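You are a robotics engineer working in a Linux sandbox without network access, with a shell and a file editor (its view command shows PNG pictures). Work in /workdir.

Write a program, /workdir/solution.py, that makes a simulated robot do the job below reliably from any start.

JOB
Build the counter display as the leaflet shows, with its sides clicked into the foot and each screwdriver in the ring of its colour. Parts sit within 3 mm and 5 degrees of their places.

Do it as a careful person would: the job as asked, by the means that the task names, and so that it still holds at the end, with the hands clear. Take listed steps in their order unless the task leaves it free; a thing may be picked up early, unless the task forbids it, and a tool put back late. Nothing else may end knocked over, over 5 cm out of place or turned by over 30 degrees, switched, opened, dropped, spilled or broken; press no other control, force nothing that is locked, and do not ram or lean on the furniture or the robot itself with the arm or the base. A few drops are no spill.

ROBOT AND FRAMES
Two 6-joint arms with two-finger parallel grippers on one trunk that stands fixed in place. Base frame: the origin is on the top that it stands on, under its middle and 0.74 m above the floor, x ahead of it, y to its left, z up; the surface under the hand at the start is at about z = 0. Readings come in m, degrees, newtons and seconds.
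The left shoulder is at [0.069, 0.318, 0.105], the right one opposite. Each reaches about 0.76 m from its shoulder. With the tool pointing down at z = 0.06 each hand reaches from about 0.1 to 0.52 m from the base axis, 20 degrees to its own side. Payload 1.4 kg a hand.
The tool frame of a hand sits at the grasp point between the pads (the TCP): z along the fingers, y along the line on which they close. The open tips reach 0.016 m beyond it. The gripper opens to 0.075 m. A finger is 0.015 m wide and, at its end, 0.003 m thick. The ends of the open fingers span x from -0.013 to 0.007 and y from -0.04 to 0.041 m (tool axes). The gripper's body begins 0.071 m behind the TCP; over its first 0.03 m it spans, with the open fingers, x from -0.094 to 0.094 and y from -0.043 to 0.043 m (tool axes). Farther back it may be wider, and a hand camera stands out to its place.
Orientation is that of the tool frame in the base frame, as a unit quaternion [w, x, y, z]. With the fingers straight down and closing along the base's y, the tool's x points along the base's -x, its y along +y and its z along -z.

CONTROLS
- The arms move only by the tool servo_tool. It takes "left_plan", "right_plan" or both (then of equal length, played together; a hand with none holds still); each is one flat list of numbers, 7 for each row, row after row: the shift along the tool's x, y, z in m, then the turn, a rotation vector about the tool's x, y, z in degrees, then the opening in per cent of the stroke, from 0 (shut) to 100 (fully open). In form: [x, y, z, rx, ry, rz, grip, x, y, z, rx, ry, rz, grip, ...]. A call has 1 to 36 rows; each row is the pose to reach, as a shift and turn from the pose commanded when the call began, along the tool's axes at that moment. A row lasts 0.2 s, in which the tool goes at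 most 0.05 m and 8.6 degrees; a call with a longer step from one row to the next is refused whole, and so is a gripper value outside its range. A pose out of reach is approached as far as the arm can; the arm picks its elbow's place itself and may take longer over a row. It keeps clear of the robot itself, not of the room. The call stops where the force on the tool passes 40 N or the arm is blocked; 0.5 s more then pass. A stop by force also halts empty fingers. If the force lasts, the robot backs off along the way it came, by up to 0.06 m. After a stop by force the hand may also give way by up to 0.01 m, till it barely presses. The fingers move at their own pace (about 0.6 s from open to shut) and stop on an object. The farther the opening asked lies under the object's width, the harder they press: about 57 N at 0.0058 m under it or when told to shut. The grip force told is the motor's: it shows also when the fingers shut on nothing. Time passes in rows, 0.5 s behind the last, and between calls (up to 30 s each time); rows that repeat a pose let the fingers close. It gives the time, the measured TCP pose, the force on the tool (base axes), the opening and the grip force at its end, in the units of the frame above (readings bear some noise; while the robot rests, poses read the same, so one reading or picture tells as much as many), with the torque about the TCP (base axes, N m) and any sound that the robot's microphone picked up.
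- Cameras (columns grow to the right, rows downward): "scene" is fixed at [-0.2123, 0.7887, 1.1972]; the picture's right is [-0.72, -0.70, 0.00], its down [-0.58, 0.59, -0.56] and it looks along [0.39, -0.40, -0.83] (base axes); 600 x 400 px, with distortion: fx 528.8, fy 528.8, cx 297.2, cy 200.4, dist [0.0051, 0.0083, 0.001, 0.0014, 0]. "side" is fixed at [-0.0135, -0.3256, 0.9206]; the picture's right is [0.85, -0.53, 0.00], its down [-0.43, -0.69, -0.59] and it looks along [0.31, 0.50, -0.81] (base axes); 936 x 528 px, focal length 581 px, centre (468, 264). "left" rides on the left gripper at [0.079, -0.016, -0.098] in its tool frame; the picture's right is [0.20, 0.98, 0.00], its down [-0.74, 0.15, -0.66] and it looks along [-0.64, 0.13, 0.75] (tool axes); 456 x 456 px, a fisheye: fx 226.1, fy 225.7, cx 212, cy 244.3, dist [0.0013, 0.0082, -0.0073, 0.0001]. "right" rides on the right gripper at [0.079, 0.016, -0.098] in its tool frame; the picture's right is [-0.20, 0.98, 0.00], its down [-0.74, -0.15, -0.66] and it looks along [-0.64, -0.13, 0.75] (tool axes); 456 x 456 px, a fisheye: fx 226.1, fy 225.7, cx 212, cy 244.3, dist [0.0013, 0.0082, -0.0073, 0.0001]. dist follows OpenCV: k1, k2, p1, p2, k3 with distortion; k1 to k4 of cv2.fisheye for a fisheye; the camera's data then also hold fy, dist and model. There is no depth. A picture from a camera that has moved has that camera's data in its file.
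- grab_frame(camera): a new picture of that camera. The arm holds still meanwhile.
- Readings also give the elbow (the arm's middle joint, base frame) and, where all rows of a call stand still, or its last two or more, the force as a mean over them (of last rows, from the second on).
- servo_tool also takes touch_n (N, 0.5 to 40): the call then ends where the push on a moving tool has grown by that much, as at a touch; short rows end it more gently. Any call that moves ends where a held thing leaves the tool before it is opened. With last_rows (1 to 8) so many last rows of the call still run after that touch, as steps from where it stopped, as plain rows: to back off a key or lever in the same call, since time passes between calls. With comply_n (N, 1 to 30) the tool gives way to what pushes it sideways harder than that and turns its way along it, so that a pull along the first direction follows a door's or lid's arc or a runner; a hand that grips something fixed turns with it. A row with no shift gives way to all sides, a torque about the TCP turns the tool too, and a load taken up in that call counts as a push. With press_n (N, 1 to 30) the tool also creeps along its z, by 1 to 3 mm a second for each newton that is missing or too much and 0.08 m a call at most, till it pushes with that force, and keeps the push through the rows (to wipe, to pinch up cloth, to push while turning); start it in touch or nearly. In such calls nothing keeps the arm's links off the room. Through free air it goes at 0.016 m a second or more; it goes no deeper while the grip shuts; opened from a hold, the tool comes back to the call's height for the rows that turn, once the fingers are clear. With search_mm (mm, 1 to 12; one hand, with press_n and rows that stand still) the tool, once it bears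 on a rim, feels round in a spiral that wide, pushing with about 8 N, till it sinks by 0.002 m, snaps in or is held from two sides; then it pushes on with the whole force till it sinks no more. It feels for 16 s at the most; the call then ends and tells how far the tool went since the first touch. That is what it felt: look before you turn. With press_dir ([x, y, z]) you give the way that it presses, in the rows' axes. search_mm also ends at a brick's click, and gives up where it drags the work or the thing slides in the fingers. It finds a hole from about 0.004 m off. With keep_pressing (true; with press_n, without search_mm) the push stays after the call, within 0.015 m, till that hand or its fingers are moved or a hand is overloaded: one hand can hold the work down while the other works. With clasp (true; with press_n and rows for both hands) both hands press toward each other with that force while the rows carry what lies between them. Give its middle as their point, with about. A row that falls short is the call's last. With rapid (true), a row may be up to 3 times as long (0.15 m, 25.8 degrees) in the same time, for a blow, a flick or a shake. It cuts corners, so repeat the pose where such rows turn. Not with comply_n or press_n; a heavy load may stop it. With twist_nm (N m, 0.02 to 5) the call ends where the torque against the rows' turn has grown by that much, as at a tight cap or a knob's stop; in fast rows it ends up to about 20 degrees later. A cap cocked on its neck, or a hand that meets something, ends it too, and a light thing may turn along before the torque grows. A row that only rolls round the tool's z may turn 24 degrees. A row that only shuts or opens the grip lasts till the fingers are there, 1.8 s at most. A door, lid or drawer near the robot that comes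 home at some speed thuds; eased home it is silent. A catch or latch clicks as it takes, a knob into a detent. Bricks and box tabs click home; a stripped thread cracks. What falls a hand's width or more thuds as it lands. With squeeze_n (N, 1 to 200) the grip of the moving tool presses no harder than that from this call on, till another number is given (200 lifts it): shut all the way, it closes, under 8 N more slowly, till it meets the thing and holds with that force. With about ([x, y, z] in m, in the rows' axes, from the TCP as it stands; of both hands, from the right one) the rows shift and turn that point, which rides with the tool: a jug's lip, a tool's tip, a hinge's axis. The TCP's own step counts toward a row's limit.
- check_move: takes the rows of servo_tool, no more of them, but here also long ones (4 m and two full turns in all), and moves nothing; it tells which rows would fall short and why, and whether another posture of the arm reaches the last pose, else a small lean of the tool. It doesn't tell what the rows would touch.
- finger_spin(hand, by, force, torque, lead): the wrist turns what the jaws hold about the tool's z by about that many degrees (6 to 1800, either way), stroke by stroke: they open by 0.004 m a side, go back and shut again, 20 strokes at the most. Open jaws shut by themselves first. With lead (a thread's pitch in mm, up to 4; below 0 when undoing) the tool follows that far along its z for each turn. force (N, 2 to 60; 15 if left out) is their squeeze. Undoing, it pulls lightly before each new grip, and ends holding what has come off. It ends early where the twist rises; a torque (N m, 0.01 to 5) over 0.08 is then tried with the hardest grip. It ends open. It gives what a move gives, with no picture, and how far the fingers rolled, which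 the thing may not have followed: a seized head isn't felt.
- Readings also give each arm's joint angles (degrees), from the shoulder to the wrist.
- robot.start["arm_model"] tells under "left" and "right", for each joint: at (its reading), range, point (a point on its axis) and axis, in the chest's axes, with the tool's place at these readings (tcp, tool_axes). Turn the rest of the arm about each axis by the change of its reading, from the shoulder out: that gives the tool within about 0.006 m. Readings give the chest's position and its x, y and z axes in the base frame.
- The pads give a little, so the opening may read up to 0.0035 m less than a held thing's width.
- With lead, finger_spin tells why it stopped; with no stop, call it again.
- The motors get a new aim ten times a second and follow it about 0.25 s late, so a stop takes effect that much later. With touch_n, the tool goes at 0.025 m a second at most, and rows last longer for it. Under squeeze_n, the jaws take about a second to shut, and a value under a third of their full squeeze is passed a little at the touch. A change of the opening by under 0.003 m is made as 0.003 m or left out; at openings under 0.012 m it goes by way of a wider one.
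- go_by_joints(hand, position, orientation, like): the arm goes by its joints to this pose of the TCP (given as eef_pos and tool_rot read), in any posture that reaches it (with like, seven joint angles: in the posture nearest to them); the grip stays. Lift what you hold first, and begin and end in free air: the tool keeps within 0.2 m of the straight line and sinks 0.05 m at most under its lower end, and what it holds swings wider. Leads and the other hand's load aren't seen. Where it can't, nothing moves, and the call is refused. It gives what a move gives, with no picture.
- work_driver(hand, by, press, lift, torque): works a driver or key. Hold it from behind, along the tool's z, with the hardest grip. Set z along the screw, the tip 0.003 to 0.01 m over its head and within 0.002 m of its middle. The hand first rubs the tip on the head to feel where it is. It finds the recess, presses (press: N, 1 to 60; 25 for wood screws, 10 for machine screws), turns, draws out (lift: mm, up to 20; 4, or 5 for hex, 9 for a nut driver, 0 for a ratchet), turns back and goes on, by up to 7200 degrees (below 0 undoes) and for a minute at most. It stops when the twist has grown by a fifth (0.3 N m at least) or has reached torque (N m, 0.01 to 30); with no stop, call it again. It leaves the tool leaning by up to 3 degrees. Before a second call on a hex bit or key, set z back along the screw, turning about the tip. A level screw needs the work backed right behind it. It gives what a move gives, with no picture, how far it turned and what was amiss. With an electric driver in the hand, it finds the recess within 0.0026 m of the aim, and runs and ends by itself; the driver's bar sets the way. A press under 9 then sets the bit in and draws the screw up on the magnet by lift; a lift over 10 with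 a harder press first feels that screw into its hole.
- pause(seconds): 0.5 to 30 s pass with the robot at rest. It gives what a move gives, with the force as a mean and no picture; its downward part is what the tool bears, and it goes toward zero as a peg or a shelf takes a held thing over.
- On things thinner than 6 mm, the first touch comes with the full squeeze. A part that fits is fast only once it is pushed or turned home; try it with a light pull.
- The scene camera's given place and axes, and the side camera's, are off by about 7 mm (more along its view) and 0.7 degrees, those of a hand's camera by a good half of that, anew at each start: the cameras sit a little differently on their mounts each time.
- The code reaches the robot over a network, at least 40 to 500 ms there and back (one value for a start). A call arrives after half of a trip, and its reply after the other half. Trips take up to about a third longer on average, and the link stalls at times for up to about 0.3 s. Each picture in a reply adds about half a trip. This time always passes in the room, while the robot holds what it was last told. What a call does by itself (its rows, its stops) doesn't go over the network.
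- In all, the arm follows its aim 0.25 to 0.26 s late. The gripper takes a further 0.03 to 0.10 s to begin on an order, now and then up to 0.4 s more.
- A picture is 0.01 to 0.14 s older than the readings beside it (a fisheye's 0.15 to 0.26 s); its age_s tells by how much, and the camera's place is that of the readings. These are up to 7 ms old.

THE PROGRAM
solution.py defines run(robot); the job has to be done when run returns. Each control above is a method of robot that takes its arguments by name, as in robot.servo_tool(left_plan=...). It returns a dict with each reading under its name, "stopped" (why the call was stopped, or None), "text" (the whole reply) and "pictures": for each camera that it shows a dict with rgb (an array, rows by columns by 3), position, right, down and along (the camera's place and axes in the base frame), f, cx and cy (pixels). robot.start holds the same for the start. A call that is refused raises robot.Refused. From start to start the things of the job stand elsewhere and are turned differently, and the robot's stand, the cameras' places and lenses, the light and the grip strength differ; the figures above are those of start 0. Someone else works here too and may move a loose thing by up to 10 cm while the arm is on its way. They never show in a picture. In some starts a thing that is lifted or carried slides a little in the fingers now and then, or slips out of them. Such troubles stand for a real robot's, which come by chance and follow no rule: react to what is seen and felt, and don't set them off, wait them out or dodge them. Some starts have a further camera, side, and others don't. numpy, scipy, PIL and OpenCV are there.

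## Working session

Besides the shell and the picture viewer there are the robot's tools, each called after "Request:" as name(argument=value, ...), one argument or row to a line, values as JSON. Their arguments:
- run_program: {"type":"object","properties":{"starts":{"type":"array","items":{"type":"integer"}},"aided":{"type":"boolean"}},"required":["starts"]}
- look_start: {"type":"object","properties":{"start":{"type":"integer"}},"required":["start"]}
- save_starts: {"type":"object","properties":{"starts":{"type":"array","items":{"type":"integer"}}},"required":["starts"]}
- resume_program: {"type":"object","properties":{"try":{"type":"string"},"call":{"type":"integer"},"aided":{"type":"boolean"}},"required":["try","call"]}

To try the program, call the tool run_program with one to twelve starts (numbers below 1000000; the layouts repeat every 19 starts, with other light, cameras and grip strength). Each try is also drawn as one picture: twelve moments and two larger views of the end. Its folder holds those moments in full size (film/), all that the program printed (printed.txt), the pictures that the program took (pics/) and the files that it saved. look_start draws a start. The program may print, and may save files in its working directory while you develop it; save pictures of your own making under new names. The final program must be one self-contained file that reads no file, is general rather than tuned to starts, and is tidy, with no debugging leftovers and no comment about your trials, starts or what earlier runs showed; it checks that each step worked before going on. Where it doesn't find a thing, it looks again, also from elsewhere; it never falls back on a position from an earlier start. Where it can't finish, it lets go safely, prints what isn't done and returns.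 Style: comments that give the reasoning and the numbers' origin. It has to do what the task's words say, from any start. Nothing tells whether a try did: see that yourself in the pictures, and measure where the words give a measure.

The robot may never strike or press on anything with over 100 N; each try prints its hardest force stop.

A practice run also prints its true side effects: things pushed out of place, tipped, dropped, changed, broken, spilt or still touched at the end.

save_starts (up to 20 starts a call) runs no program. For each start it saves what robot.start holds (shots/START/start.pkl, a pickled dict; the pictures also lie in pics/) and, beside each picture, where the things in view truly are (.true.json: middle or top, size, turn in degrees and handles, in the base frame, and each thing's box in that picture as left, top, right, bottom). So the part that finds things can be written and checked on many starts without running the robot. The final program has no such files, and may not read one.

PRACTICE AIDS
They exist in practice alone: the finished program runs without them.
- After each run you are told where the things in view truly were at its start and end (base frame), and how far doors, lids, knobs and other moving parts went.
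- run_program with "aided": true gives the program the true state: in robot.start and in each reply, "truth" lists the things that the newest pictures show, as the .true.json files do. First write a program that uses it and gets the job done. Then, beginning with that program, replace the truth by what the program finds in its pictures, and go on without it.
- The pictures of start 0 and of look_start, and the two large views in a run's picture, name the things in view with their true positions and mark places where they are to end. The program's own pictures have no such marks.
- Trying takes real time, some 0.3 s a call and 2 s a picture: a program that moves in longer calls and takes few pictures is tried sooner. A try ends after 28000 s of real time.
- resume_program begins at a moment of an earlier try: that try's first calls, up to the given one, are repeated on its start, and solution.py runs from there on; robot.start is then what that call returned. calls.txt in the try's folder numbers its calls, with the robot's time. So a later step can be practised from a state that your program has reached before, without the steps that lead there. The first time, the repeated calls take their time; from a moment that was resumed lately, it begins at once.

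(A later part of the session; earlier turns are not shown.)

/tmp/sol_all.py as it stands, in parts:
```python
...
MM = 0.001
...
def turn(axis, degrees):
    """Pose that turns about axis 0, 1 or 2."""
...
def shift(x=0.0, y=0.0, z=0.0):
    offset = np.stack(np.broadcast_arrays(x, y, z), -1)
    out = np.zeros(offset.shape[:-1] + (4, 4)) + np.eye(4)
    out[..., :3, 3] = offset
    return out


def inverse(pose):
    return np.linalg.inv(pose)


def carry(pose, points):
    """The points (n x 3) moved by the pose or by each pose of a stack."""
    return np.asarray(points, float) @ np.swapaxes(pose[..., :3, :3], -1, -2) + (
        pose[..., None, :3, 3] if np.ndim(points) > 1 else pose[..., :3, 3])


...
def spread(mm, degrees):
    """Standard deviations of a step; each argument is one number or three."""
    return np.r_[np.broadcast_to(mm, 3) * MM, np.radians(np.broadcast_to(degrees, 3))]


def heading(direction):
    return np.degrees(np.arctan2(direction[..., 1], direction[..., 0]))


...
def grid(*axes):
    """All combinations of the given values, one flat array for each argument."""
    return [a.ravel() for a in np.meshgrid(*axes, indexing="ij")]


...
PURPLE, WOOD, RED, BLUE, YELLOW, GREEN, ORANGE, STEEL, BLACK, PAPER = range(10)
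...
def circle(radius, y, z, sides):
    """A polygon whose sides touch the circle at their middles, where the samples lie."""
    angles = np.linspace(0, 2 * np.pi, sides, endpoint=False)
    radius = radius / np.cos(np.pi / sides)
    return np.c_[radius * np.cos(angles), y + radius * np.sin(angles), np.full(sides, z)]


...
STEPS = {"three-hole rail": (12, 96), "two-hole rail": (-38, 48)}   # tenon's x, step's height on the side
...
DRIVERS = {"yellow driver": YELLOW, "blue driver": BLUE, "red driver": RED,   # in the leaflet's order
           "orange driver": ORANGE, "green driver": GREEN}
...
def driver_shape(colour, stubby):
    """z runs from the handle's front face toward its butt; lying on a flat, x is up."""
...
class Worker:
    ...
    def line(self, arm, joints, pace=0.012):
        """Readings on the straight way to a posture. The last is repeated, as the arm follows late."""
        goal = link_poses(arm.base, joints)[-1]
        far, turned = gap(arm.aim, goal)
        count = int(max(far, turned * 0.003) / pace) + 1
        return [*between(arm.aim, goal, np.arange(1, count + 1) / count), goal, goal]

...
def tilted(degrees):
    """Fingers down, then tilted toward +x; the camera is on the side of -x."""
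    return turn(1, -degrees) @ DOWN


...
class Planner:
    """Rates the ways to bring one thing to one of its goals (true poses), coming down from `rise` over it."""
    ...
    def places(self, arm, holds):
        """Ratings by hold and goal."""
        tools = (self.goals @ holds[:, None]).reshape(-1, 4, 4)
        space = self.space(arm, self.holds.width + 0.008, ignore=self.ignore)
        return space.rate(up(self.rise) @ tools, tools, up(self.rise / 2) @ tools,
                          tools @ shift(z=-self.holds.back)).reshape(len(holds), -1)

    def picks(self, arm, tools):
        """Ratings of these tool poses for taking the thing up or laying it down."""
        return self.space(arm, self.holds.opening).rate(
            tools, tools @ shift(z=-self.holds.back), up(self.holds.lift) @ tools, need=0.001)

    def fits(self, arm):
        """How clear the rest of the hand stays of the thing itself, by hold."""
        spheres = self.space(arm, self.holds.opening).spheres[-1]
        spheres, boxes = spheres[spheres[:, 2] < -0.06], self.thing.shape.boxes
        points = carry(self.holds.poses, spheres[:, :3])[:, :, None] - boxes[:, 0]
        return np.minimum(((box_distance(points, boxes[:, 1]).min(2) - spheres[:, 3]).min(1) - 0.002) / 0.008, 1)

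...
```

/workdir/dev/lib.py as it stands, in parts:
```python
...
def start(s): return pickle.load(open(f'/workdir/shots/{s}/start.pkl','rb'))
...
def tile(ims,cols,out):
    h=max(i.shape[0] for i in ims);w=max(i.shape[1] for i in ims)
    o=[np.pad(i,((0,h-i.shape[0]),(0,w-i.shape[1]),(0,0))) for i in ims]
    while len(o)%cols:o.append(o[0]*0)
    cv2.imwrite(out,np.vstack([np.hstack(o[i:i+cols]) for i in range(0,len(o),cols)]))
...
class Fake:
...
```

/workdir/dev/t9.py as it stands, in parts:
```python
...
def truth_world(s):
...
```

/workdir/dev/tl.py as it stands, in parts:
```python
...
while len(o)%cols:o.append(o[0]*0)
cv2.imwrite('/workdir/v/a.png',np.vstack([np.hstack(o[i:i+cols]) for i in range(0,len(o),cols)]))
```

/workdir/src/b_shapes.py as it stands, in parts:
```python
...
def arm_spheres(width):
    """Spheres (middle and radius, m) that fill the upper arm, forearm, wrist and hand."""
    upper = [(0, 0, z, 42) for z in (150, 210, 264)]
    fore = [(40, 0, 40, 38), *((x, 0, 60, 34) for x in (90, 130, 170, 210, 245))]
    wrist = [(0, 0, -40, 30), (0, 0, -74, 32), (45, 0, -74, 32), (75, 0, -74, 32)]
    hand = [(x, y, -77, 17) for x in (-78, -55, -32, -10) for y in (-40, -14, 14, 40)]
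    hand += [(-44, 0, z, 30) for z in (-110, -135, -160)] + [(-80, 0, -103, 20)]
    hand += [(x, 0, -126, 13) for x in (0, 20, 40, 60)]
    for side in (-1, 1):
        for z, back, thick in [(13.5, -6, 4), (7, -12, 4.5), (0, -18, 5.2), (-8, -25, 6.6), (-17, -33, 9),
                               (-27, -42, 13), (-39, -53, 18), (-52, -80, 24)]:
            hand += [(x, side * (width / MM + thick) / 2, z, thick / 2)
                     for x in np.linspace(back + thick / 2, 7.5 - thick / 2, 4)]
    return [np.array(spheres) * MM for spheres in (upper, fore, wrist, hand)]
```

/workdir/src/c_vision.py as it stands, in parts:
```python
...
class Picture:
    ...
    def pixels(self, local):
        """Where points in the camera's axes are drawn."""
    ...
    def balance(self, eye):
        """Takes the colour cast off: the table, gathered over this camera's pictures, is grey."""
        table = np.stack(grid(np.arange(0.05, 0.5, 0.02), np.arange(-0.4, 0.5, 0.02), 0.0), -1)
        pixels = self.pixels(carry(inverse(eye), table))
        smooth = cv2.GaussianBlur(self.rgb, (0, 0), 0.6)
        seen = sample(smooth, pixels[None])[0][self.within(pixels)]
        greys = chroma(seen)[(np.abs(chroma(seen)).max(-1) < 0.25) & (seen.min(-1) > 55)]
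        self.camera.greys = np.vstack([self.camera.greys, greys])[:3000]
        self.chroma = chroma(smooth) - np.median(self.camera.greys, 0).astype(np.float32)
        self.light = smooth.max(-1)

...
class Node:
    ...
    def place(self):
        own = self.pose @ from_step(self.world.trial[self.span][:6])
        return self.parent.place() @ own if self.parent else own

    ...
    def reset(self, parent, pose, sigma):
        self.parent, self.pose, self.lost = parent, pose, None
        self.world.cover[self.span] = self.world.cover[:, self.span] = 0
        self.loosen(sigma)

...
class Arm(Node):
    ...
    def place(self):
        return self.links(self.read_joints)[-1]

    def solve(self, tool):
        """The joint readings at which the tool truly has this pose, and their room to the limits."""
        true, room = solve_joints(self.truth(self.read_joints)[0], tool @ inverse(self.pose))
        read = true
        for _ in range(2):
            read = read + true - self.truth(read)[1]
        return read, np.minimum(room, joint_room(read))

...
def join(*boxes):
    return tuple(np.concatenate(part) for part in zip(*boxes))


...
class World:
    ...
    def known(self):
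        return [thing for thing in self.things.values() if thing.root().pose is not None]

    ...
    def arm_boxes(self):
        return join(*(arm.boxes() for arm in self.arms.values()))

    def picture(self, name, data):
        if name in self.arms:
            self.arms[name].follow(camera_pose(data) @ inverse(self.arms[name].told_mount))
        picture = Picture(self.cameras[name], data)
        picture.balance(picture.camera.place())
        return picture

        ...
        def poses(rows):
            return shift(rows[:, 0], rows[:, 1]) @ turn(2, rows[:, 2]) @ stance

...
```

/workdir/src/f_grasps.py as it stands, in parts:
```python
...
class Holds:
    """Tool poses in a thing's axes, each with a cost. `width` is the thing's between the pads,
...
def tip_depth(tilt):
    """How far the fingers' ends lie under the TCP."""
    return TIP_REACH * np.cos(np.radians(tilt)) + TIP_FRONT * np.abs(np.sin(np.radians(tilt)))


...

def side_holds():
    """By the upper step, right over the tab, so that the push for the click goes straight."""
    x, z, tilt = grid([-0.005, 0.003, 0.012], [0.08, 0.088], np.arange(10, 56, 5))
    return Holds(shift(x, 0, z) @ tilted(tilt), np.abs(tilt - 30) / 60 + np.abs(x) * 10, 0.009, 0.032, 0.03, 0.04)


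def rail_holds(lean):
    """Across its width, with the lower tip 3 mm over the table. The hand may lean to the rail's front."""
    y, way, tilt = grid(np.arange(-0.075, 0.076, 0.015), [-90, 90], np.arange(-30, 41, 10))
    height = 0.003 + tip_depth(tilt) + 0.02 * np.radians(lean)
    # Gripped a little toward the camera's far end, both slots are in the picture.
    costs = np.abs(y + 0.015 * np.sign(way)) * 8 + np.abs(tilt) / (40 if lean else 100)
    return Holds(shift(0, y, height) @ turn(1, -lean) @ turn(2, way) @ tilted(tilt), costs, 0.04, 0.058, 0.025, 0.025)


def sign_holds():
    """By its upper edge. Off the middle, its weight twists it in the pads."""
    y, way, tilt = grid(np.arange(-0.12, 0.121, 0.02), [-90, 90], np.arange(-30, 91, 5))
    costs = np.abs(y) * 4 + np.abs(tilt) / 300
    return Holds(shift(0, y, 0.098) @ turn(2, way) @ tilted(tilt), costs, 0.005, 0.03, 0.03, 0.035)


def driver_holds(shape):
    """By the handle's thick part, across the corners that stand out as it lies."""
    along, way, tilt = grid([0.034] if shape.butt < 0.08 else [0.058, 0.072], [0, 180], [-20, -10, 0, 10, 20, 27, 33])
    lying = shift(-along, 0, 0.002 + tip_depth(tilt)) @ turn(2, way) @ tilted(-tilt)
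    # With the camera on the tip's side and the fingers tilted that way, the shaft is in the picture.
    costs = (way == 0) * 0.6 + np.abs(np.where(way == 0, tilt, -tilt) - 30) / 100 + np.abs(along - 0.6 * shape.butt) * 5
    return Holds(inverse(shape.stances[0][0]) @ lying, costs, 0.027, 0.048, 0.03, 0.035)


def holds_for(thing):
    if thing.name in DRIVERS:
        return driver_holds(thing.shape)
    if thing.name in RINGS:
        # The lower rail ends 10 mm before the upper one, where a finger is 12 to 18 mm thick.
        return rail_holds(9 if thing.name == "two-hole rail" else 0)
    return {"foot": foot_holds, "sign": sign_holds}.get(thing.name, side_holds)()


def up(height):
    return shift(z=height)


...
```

```bash
cd /workdir/dev; cat > t12.py <<'E'
from t9 import *
def built(s,upto):
    w=truth_world(s);T=w.things;foot=T['foot']
    T['first side'].reset(foot,shift(0,.11,.026),spread(.1,.1));T['second side'].reset(foot,shift(0,-.11,.026),spread(.1,.1))
    for n,(x,z) in STEPS.items(): T[n].reset(foot,shift(x*MM,0,(26+z)*MM),spread(.1,.1))
    if upto>0: T['sign'].reset(foot,shift(.051,0,.162),spread(.1,.1))
    return w
if __name__=='__main__':
  for s in map(int,sys.argv[1:]):
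    w=built(s,0);T=w.things;F=T['foot'].place();th=T['sign']
    P=Planner(w.world,th,F@shift(.051,0,.162)@turn(2,np.array([0,180])),.047)
    print(s,'foot',F[:2,3],heading(F[:3,0]).round(),'sign',th.place()[:3,3],heading(th.place()[:3,0]).round())
    for arm in P.arms:
        wn=np.minimum(P.wanted[arm],P.fits(arm)).reshape(13,2,25)[:,0];pk=np.minimum(P.picks(arm,th.place()@P.holds.poses),P.fits(arm)).reshape(13,2,25).max(1)
        print(arm.name,'wanted | picks   (rows y, cols tilt -30..90)')
        c=lambda r:''.join('.' if v<=0 else str(min(9,int(v*10))) for v in r)
        pk=np.minimum(P.picks(arm,th.place()@P.holds.poses),P.fits(arm)).reshape(13,2,25)
        pk=np.maximum(pk[:,0],pk[::-1,1])
        for k in range(13): print('%4d'%(k*20-120),c(wn[k]),'|',c(pk[k]))
E
python3 t12.py 0 1 9
```

```text
0 foot [0.33 0.16] 11.0 sign [ 0.37 -0.19  0.  ] 101.0
left wanted | picks   (rows y, cols tilt -30..90)
-120 ......................... | .........................
-100 ......................... | .........................
 -80 ......................... | .........................
 -60 ......................... | .........................
 -40 ......................... | .........................
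 -20 ......................... | .........................
   0 ......................... | .........................
  20 ......................... | .........................
  40 ......................... | .........................
  60 ......................... | .........................
  80 ......................... | .........................
 100 ......................... | .........................
 120 ......................... | .........................
right wanted | picks   (rows y, cols tilt -30..90)
-120 ......................... | .........99997...........
-100 ......................... | ........499997...........
 -80 ......................... | ........899997...........
 -60 ......................... | .......2999997...........
 -40 ......................... | .......5999997...........
 -20 ......................... | ......07999997...........
   0 ......................... | ......39999997...........
  20 ......................... | ......499999999999852....
  40 .....................2... | .....06999999999999962...
  60 ....................12... | .....2699999999999741....
  80 ....................29632 | .....27999999999951......
 100 ....................3730. | .....379999999971........
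 120 ....................451.. | ....03799999996..........
1 foot [0.33 0.37] -6.0 sign [0.28 0.01 0.  ] 83.0
left wanted | picks   (rows y, cols tilt -30..90)
-120 ......................... | .....362.39996...........
-100 ......................... | ...1742..79996...........
 -80 ......................... | ..7531..299996...........
 -60 ......................... | 0531....599996...........
 -40 ......................... | 21.....1799996...........
 -20 ......................... | .......3999996...........
   0 ......................... | ......05999996...........
  20 ......................... | ......169999999888640....
  40 ......................... | ......3799999999755......
  60 ......................... | .....04899995............
  80 ......................... | .....258990..............
 100 ......................... | ....03690................
 120 ......................... | ....144..................
right wanted | picks   (rows y, cols tilt -30..90)
-120 ......................... | .....354218997...........
-100 ......................... | ....8753149997...........
 -80 ......................... | ..399753069997...........
 -60 ......................... | .8999752279997...........
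 -40 ......................... | 79999741389997...........
 -20 ......................... | 09999740589997...........
   0 ......................... | 09997532599997...........
  20 ......................... | 08754203699999989975.....
  40 ......................... | 05421.146999999999.......
  60 ......................... | 021...24789992...........
  80 .......................69 | .....135785..............
 100 ......................599 | ....02455................
 120 .....................3999 | ....134..................
9 foot [ 0.31 -0.05] 8.0 sign [ 0.34 -0.4   0.  ] 93.0
left wanted | picks   (rows y, cols tilt -30..90)
-120 ......................... | .........................
-100 ......................... | .........................
 -80 ......................... | .........................
 -60 ......................... | .........................
 -40 ......................... | .........................
 -20 ......................... | .........................
   0 ......................... | .........................
  20 ................7753..... | .........................
  40 ...............3999992... | .........................
  60 ...............4999992... | .........................
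  80 ...............3999999997 | .........................
 100 ...............3999999853 | .........................
 120 ...............189999841. | .........................
right wanted | picks   (rows y, cols tilt -30..90)
-120 ......................... | 550.....899998...........
-100 ......................... | .......2999998...........
 -80 ......................... | .......5999998...........
 -60 ......................... | ......07999998...........
 -40 ......................... | ......39999998...........
 -20 ......................... | ......49999998...........
   0 ......................... | .....069999998...........
  20 ......................... | .....2699999999999962....
  40 ......................... | .....37999999999999982...
  60 ......................... | .....37999999999999762...
  80 ......................... | ....047999999999986551...
 100 ......................... | ....147999999999765551...
 120 ......................... | ....1469999999865541.....
```

```bash
cd /workdir/dev; cat plot.py | head -20; cat > t13.py <<'E'
from t12 import *
def top(w,size=420):
    im=np.full((size,int(size*1.6),3),255,'uint8');F=w.things['foot'].place();k=size/.62
    px=lambda p:(int(im.shape[1]/2-(p[1]-F[1,3]-.03)*k),int(size-(p[0]+.02)*k))
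    cols={'yellow':(0,200,230),'blue':(255,0,0),'red':(0,0,255),'orange':(0,128,255),'green':(0,160,0)}
    for t in w.world.known():
        for m,h in t.shape.boxes:
            c=carry(t.place(),m+np.stack(grid(*[[-1,1]]*3),-1)*h)
            cv2.polylines(im,[cv2.convexHull(np.array([px(p) for p in c]))],True,cols.get(t.name.split()[0],(60,60,60)),1 if t.name not in DRIVERS else 2)
    for y in(-.3,.3): cv2.circle(im,px((.06,y)),int(.045*k),(0,0,0),2)
    return im
if __name__=='__main__':
    ims=[]
    for s in map(int,sys.argv[1:]):
        im=top(truth_world(s),330);cv2.putText(im,str(s),(5,25),0,.8,(0,0,0),2);ims.append(im)
    tile(ims,3,'/workdir/v/a.png')
E
python3 t13.py 1 5 8 17 9 18 12 2 0
```

```text
import numpy as np,cv2
COL=[(200,80,0),(0,0,220),(0,150,0),(150,0,150),(0,140,200),(0,0,0)]
def panel(series,title='',w=500,h=260):
    im=np.full((h,w,3),255,np.uint8)
    series=[s if isinstance(s,tuple) else (np.arange(len(s)),s,True) for s in series]
    X=np.concatenate([s[0] for s in series]);Y=np.concatenate([s[1] for s in series])
    x0,x1,y0,y1=X.min(),X.max()+1e-9,Y.min(),Y.max()+1e-9
    for k,s in enumerate(series):
        p=np.c_[10+(np.array(s[0])-x0)/(x1-x0)*(w-20),h-10-(np.array(s[1])-y0)/(y1-y0)*(h-35)].astype(np.int32)
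        if len(s)>2: cv2.polylines(im,[p],False,COL[k%6],1,cv2.LINE_AA)
        for q in p: cv2.circle(im,tuple(int(v) for v in q),2,COL[k%6],-1)
    cv2.putText(im,'%s y %.2f..%.2f x %.1f..%.1f'%(title,y0,y1,x0,x1),(5,15),0,.45,(0,0,0),1,cv2.LINE_AA);cv2.rectangle(im,(0,0),(w-1,h-1),(0,0,0))
    return im
def save(ps,cols,out):
    while len(ps)%cols: ps.append(ps[0]*0)
    cv2.imwrite(out,np.vstack([np.hstack(ps[i:i+cols]) for i in range(0,len(ps),cols)]))
```

View /workdir/v/a.png

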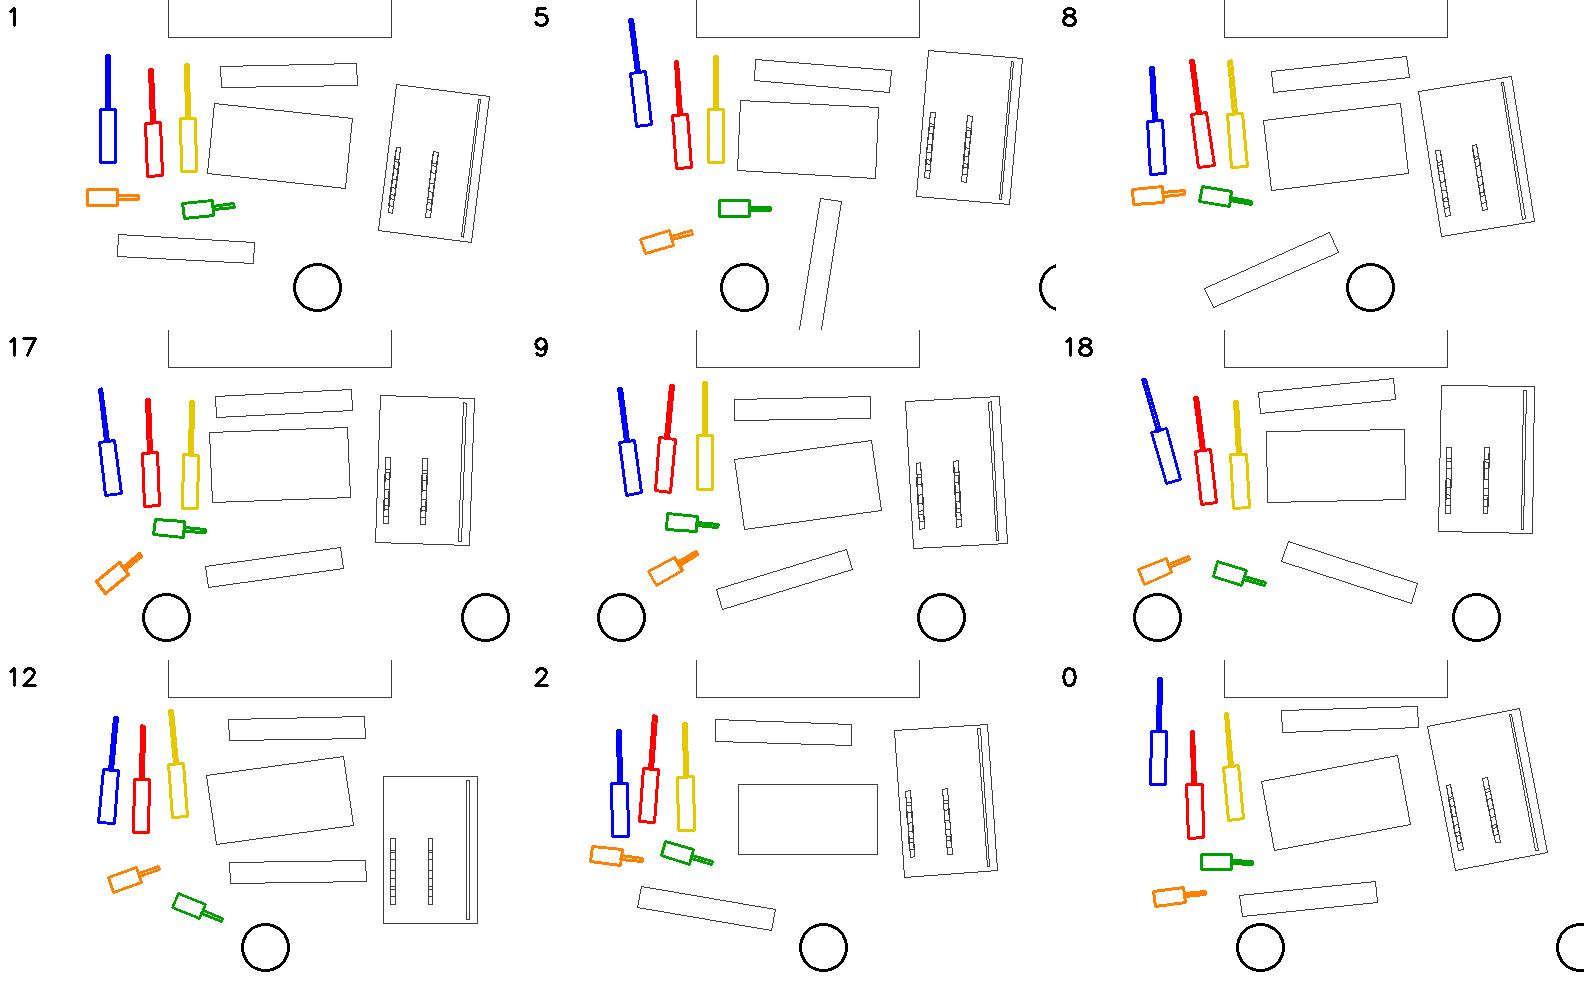

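```bash
cd /workdir/dev; cat > t14.py <<'E'
from lib import *
ims=[]
for s in range(38):
    st=start(s)
    if 'side' not in st['pictures']: continue
    w=Worker(Fake(st));pic=w.world.picture('side',st['pictures']['side']);eye=pic.camera.place()
    for h,a in w.arms.items():
        T=a.place();p=pic.pixels(carry(inverse(eye),carry(T,[[-.04,0,-.06]])))[0]
        if not(70<p[0]<866 and 70<p[1]<458): continue
        im=(255*(pic.data['rgb']/255.)**.5).astype('uint8')[...,::-1];k=3
        im=cv2.resize(im,None,fx=k,fy=k,interpolation=cv2.INTER_CUBIC)
        m,hf=arm_boxes(a.width)[-1][0]
        c=np.stack(grid(*[[-1,1]]*3),-1);q=pic.pixels(carry(inverse(eye)@T,m+c*hf))*k
        for i in range(8):
            for j in range(i):
                if np.abs(c[i]-c[j]).sum()==2: cv2.line(im,tuple(q[i].astype(int)),tuple(q[j].astype(int)),(0,255,0),1)
        x,y=(p*k).astype(int);im=im[y-200:y+200,x-200:x+200].copy();cv2.putText(im,f'{s}{h}',(5,20),0,.7,(255,255,0),2);ims.append(im)
print(len(ims));tile(ims[:12],4,'/workdir/v/a.png')
E
python3 t14.py
```

```text
59
```

View /workdir/v/a.png

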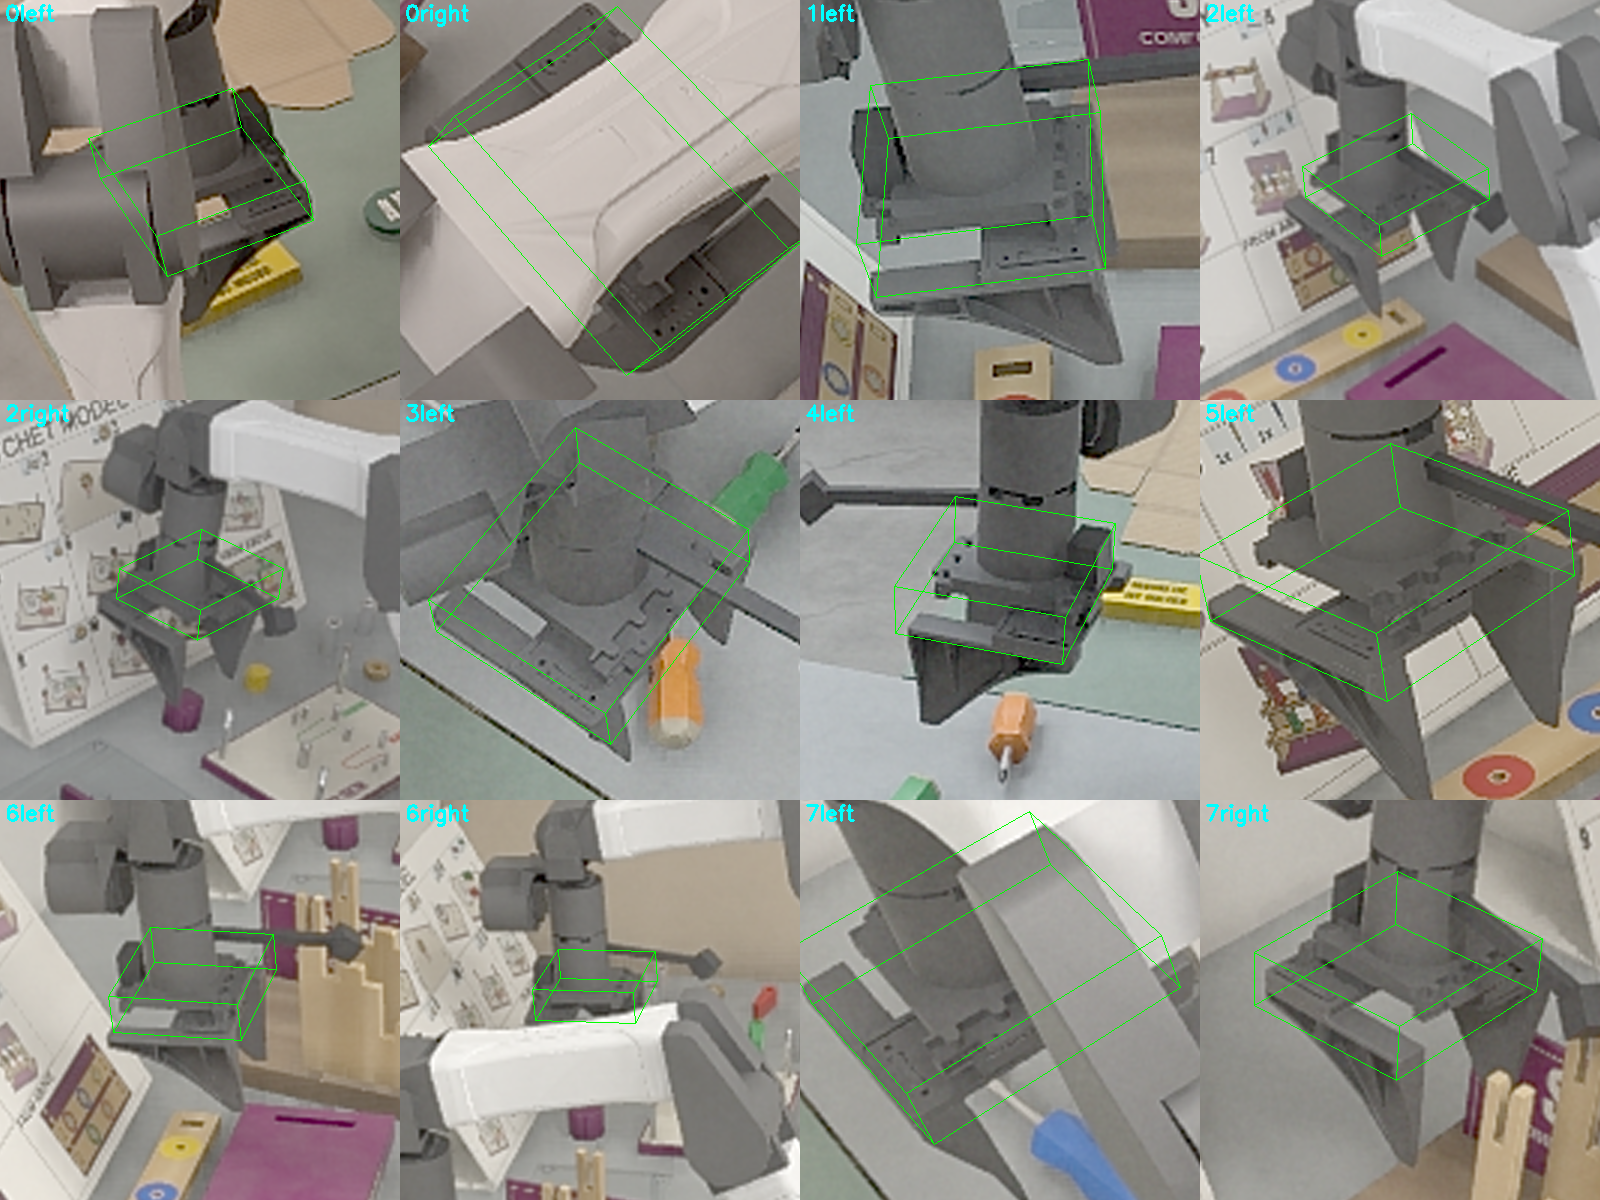

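```bash
cd /workdir; python3 - <<'E'
import re
p='src/b_shapes.py';s=open(p).read()
s=s.replace("""    hand = [(x, y, -77, 17) for x in (-78, -55, -32, -10) for y in (-40, -14, 14, 40)]
""","""    hand = [(x, y, -82, 15) for x in (-80, -56, -32, -8) for y in (-30, -10, 10, 30)]
""")
s=s.replace("(-27, -42, 13), (-39, -53, 18), (-52, -80, 24)]:","(-27, -42, 13), (-39, -53, 18), (-52, -70, 23), (-63, -94, 22)]:")
open(p,'w').write(s)
E
cd dev; cat > t15.py <<'E'
from t12 import *
w=truth_world(12);T=w.things;F=T['foot'].place()
for n,y in(('first side',.11),('second side',-.11)):
    th=T[n];print(n,th.place()[:3,3],F[:2,3])
    P=Planner(w.world,th,(F@shift(0,y,.026))[None],.035)
    tl=np.arange(-30,71,10)
    for arm in P.arms:
      for x,z in((0,.088),(.012,.088),(.03,.08),(.051,.12),(-.04,.04)):
        H=shift(x,0,z)@tilted(tl);P.holds.poses=H
        c=lambda r:''.join('.' if v<=0 else str(min(9,int(v*10))) for v in r)
        q,room=arm.solve(th.place()@H)
        print(arm.name,x,z,'room',c(room/12),'pick',c(P.picks(arm,th.place()@H)),'fits',c(P.fits(arm)),'place',c(P.places(arm,H)[:,0]))
    th.reset(T['foot'],shift(0,y,.026),spread(.1,.1))
E
python3 t15.py
```

```text
first side [0.2  0.06 0.03] [0.34 0.27]
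left 0 0.088 room .2799999996 pick ...38...... fits .....599999 place ...39999971
left 0.012 0.088 room .2799999996 pick ...389..... fits ......99999 place ...29999994
left 0.03 0.08 room .2799999997 pick ...4999.... fits .......6999 place ...39999999
left 0.051 0.12 room ...59999999 pick ....189999. fits 99999999999 place ....4999999
left -0.04 0.04 room 99999999992 pick 05.3....... fits .....999999 place ..69999....
right 0 0.088 room ..159999996 pick ....05..... fits .....599999 place ...........
right 0.012 0.088 room ...59999996 pick ....054.... fits ......99999 place ...........
right 0.03 0.08 room ...59999996 pick ....18993.. fits .......6999 place ...........
right 0.051 0.12 room ....1799997 pick ......4991. fits 99999999999 place ...........
right -0.04 0.04 room 38999999997 pick ..49....... fits .....999999 place ...........
second side [ 0.2  -0.01  0.03] [0.34 0.27]
left 0 0.088 room ..599999996 pick ...05...... fits .....599999 place ...09999999
left 0.012 0.088 room ..499999996 pick ....59..... fits ......99999 place ....9999999
left 0.03 0.08 room ..499999997 pick ...0799.... fits .......6999 place ....9999999
left 0.051 0.12 room ...06999998 pick .....39998. fits 99999999999 place .....999999
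left -0.04 0.04 room 79999999996 pick .383....... fits .....999999 place ..49999996.
right 0 0.088 room .1699999996 pick ...16...... fits .....599999 place ........899
right 0.012 0.088 room .0599999996 pick ...169..... fits ......99999 place ........699
right 0.03 0.08 room ..599999997 pick ...2899.... fits .......6999 place ........499
right 0.051 0.12 room ...28999998 pick .....59997. fits 99999999999 place .........69
right -0.04 0.04 room 89999999995 pick .495....... fits .....999999 place ......0999.
```

```bash
cd /workdir; python3 - <<'E'
p='src/f_grasps.py';s=open(p).read()
a=s.index('def side_holds');b=s.index('def rail_holds')
s=s[:a]+'''def side_holds():
    """By the upper step, right over the tab, so that the push for the click goes straight."""
    x, z, tilt = grid([-0.005, 0.003, 0.012, 0.02], [0.08, 0.088, 0.096], np.arange(10, 56, 5))
    costs = np.abs(tilt - 30) / 60 + np.abs(x) * 10 + (z > 0.09) * 0.15
    return Holds(shift(x, 0, z) @ tilted(tilt), costs, 0.009, 0.032, 0.03, 0.04)


'''+s[b:]
a=s.index('def sign_holds');b=s.index('def holds_for')
s=s[:a]+'''def sign_holds():
    """By its upper edge or its ends. Off the middle, its weight twists it in the pads."""
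    y, z, way, tilt = grid(np.arange(-0.11, 0.111, 0.02), [0.058, 0.078, 0.098], [-90, 90], np.arange(-30, 101, 10))
    # The fingers reach at most 45 mm in over an edge, and don't lie along one.
    along = np.sign(way) * np.sin(np.radians(tilt))
    depth = np.minimum((0.11 - z) / np.maximum(np.cos(np.radians(tilt)), 1e-3), (0.13 + y * np.sign(along)) / (np.abs(along) + 1e-3))
    keep = (depth < 0.045) & ((z < 0.09) | (np.abs(tilt) < 75))
    return Holds((shift(0, y, z) @ turn(2, way) @ tilted(tilt))[keep], np.abs(y[keep]) * 3, 0.005, 0.032, 0.03, 0.06)


def driver_holds(shape):
    """By the handle's thick part, across the corners that stand out as it lies. Beside something
    tall the hand also leans sideways."""
    along, way, tilt, lean = grid([0.034] if shape.butt < 0.08 else [0.058, 0.074], [0, 180],
                                  [-20, -10, 0, 10, 20, 27, 33], [0, -13, 13])
    height = 0.002 + tip_depth(tilt) * np.cos(np.radians(lean)) + 0.024 * np.abs(np.sin(np.radians(lean)))
    lying = shift(-along, 0, 0.0125) @ turn(0, lean) @ up(height - 0.0125) @ turn(2, way) @ tilted(-tilt)
    # The fingers should point toward the tip: then the hand slopes down when the driver is upright.
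    costs = np.abs(np.where(way == 0, -tilt, tilt) - 25) / 100 + np.abs(along - 0.6 * shape.butt) * 5 + np.abs(lean) / 25
    return Holds(inverse(shape.stances[0][0]) @ lying, costs, 0.027, 0.044, 0.03, 0.035)


'''+s[b:]
open(p,'w').write(s)
E
cd dev; cat > t16.py <<'E'
from lib import *
sh=driver_shape(RED,False);H=driver_holds(sh)
for k in (0,6*3,7*3,13*3):
    T=sh.stances[0][0]@H.poses[k];tip=carry(sh.stances[0][0],[0,0,-.1])
    print(k,H.costs[k].round(2),'tip',tip,'tcp',T[:3,3]*1e3,'z',T[:3,2],'x',T[:3,0],' in thing: z',H.poses[k][:3,2])
H=sign_holds();print(len(H.poses))
for k in range(0,len(H.poses),23): print(H.poses[k][:3,3],H.poses[k][:3,2],H.poses[k][:3,0])
E
python3 t16.py
```

```text
0 0.06 tip [0.1  0.   0.01] tcp [-58.     0.    19.43] z [ 0.34  0.   -0.94] x [-0.94  0.   -0.34]  in thing: z [-0.94  0.   -0.34]
18 0.59 tip [0.1  0.   0.01] tcp [-58.     0.    19.23] z [-0.54  0.   -0.84] x [-0.84  0.    0.54]  in thing: z [-0.84  0.    0.54]
21 0.46 tip [0.1  0.   0.01] tcp [-58.     0.    19.43] z [-0.34  0.   -0.94] x [ 0.94 -0.   -0.34]  in thing: z [-0.94  0.    0.34]
39 0.09 tip [0.1  0.   0.01] tcp [-58.     0.    19.23] z [ 0.54 -0.   -0.84] x [ 0.84 -0.    0.54]  in thing: z [-0.84 -0.   -0.54]
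502
[ 0.   -0.11  0.06] [-0.    0.5  -0.87] [-0.    0.87  0.5 ]
[ 0.   -0.11  0.08] [ 0.    0.5  -0.87] [-0.   -0.87 -0.5 ]
[ 0.   -0.11  0.1 ] [ 0.    0.17 -0.98] [-0.   -0.98 -0.17]
[ 0.   -0.09  0.08] [ 0.    0.17 -0.98] [-0.   -0.98 -0.17]
[ 0.   -0.09  0.1 ] [ 0.    0.17 -0.98] [-0.   -0.98 -0.17]
[ 0.   -0.07  0.1 ] [-0.    0.5  -0.87] [-0.    0.87  0.5 ]
[ 0.   -0.05  0.08] [-0.    0.34 -0.94] [-0.    0.94  0.34]
[ 0.   -0.05  0.1 ] [ 0.   -0.77 -0.64] [-0.    0.64 -0.77]
[ 0.   -0.03  0.08] [-0.   -0.34 -0.94] [-0.   -0.94  0.34]
[ 0.   -0.03  0.1 ] [ 0.    0.34 -0.94] [-0.   -0.94 -0.34]
[ 0.   -0.01  0.1 ] [-0.    0.34 -0.94] [-0.    0.94  0.34]
[0.   0.01 0.08] [-0.    0.17 -0.98] [-0.    0.98  0.17]
[0.   0.01 0.1 ] [ 0.   -0.87 -0.5 ] [-0.    0.5  -0.87]
[0.   0.03 0.08] [-0.   -0.17 -0.98] [-0.   -0.98  0.17]
[0.   0.03 0.1 ] [ 0.    0.5  -0.87] [-0.   -0.87 -0.5 ]
[0.   0.05 0.1 ] [-0.    0.17 -0.98] [-0.    0.98  0.17]
[0.   0.07 0.08] [ 0. -0. -1.] [-0.  1. -0.]
[0.   0.07 0.1 ] [ 0.   -0.94 -0.34] [-0.    0.34 -0.94]
[0.   0.09 0.08] [ 0.   -0.64 -0.77] [-0.    0.77 -0.64]
[0.   0.09 0.1 ] [ 0.   -0.94 -0.34] [-0.    0.34 -0.94]
[0.   0.11 0.08] [-0.    0.17 -0.98] [-0.    0.98  0.17]
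[0.   0.11 0.1 ] [ 0. -0. -1.] [-0.  1. -0.]
```

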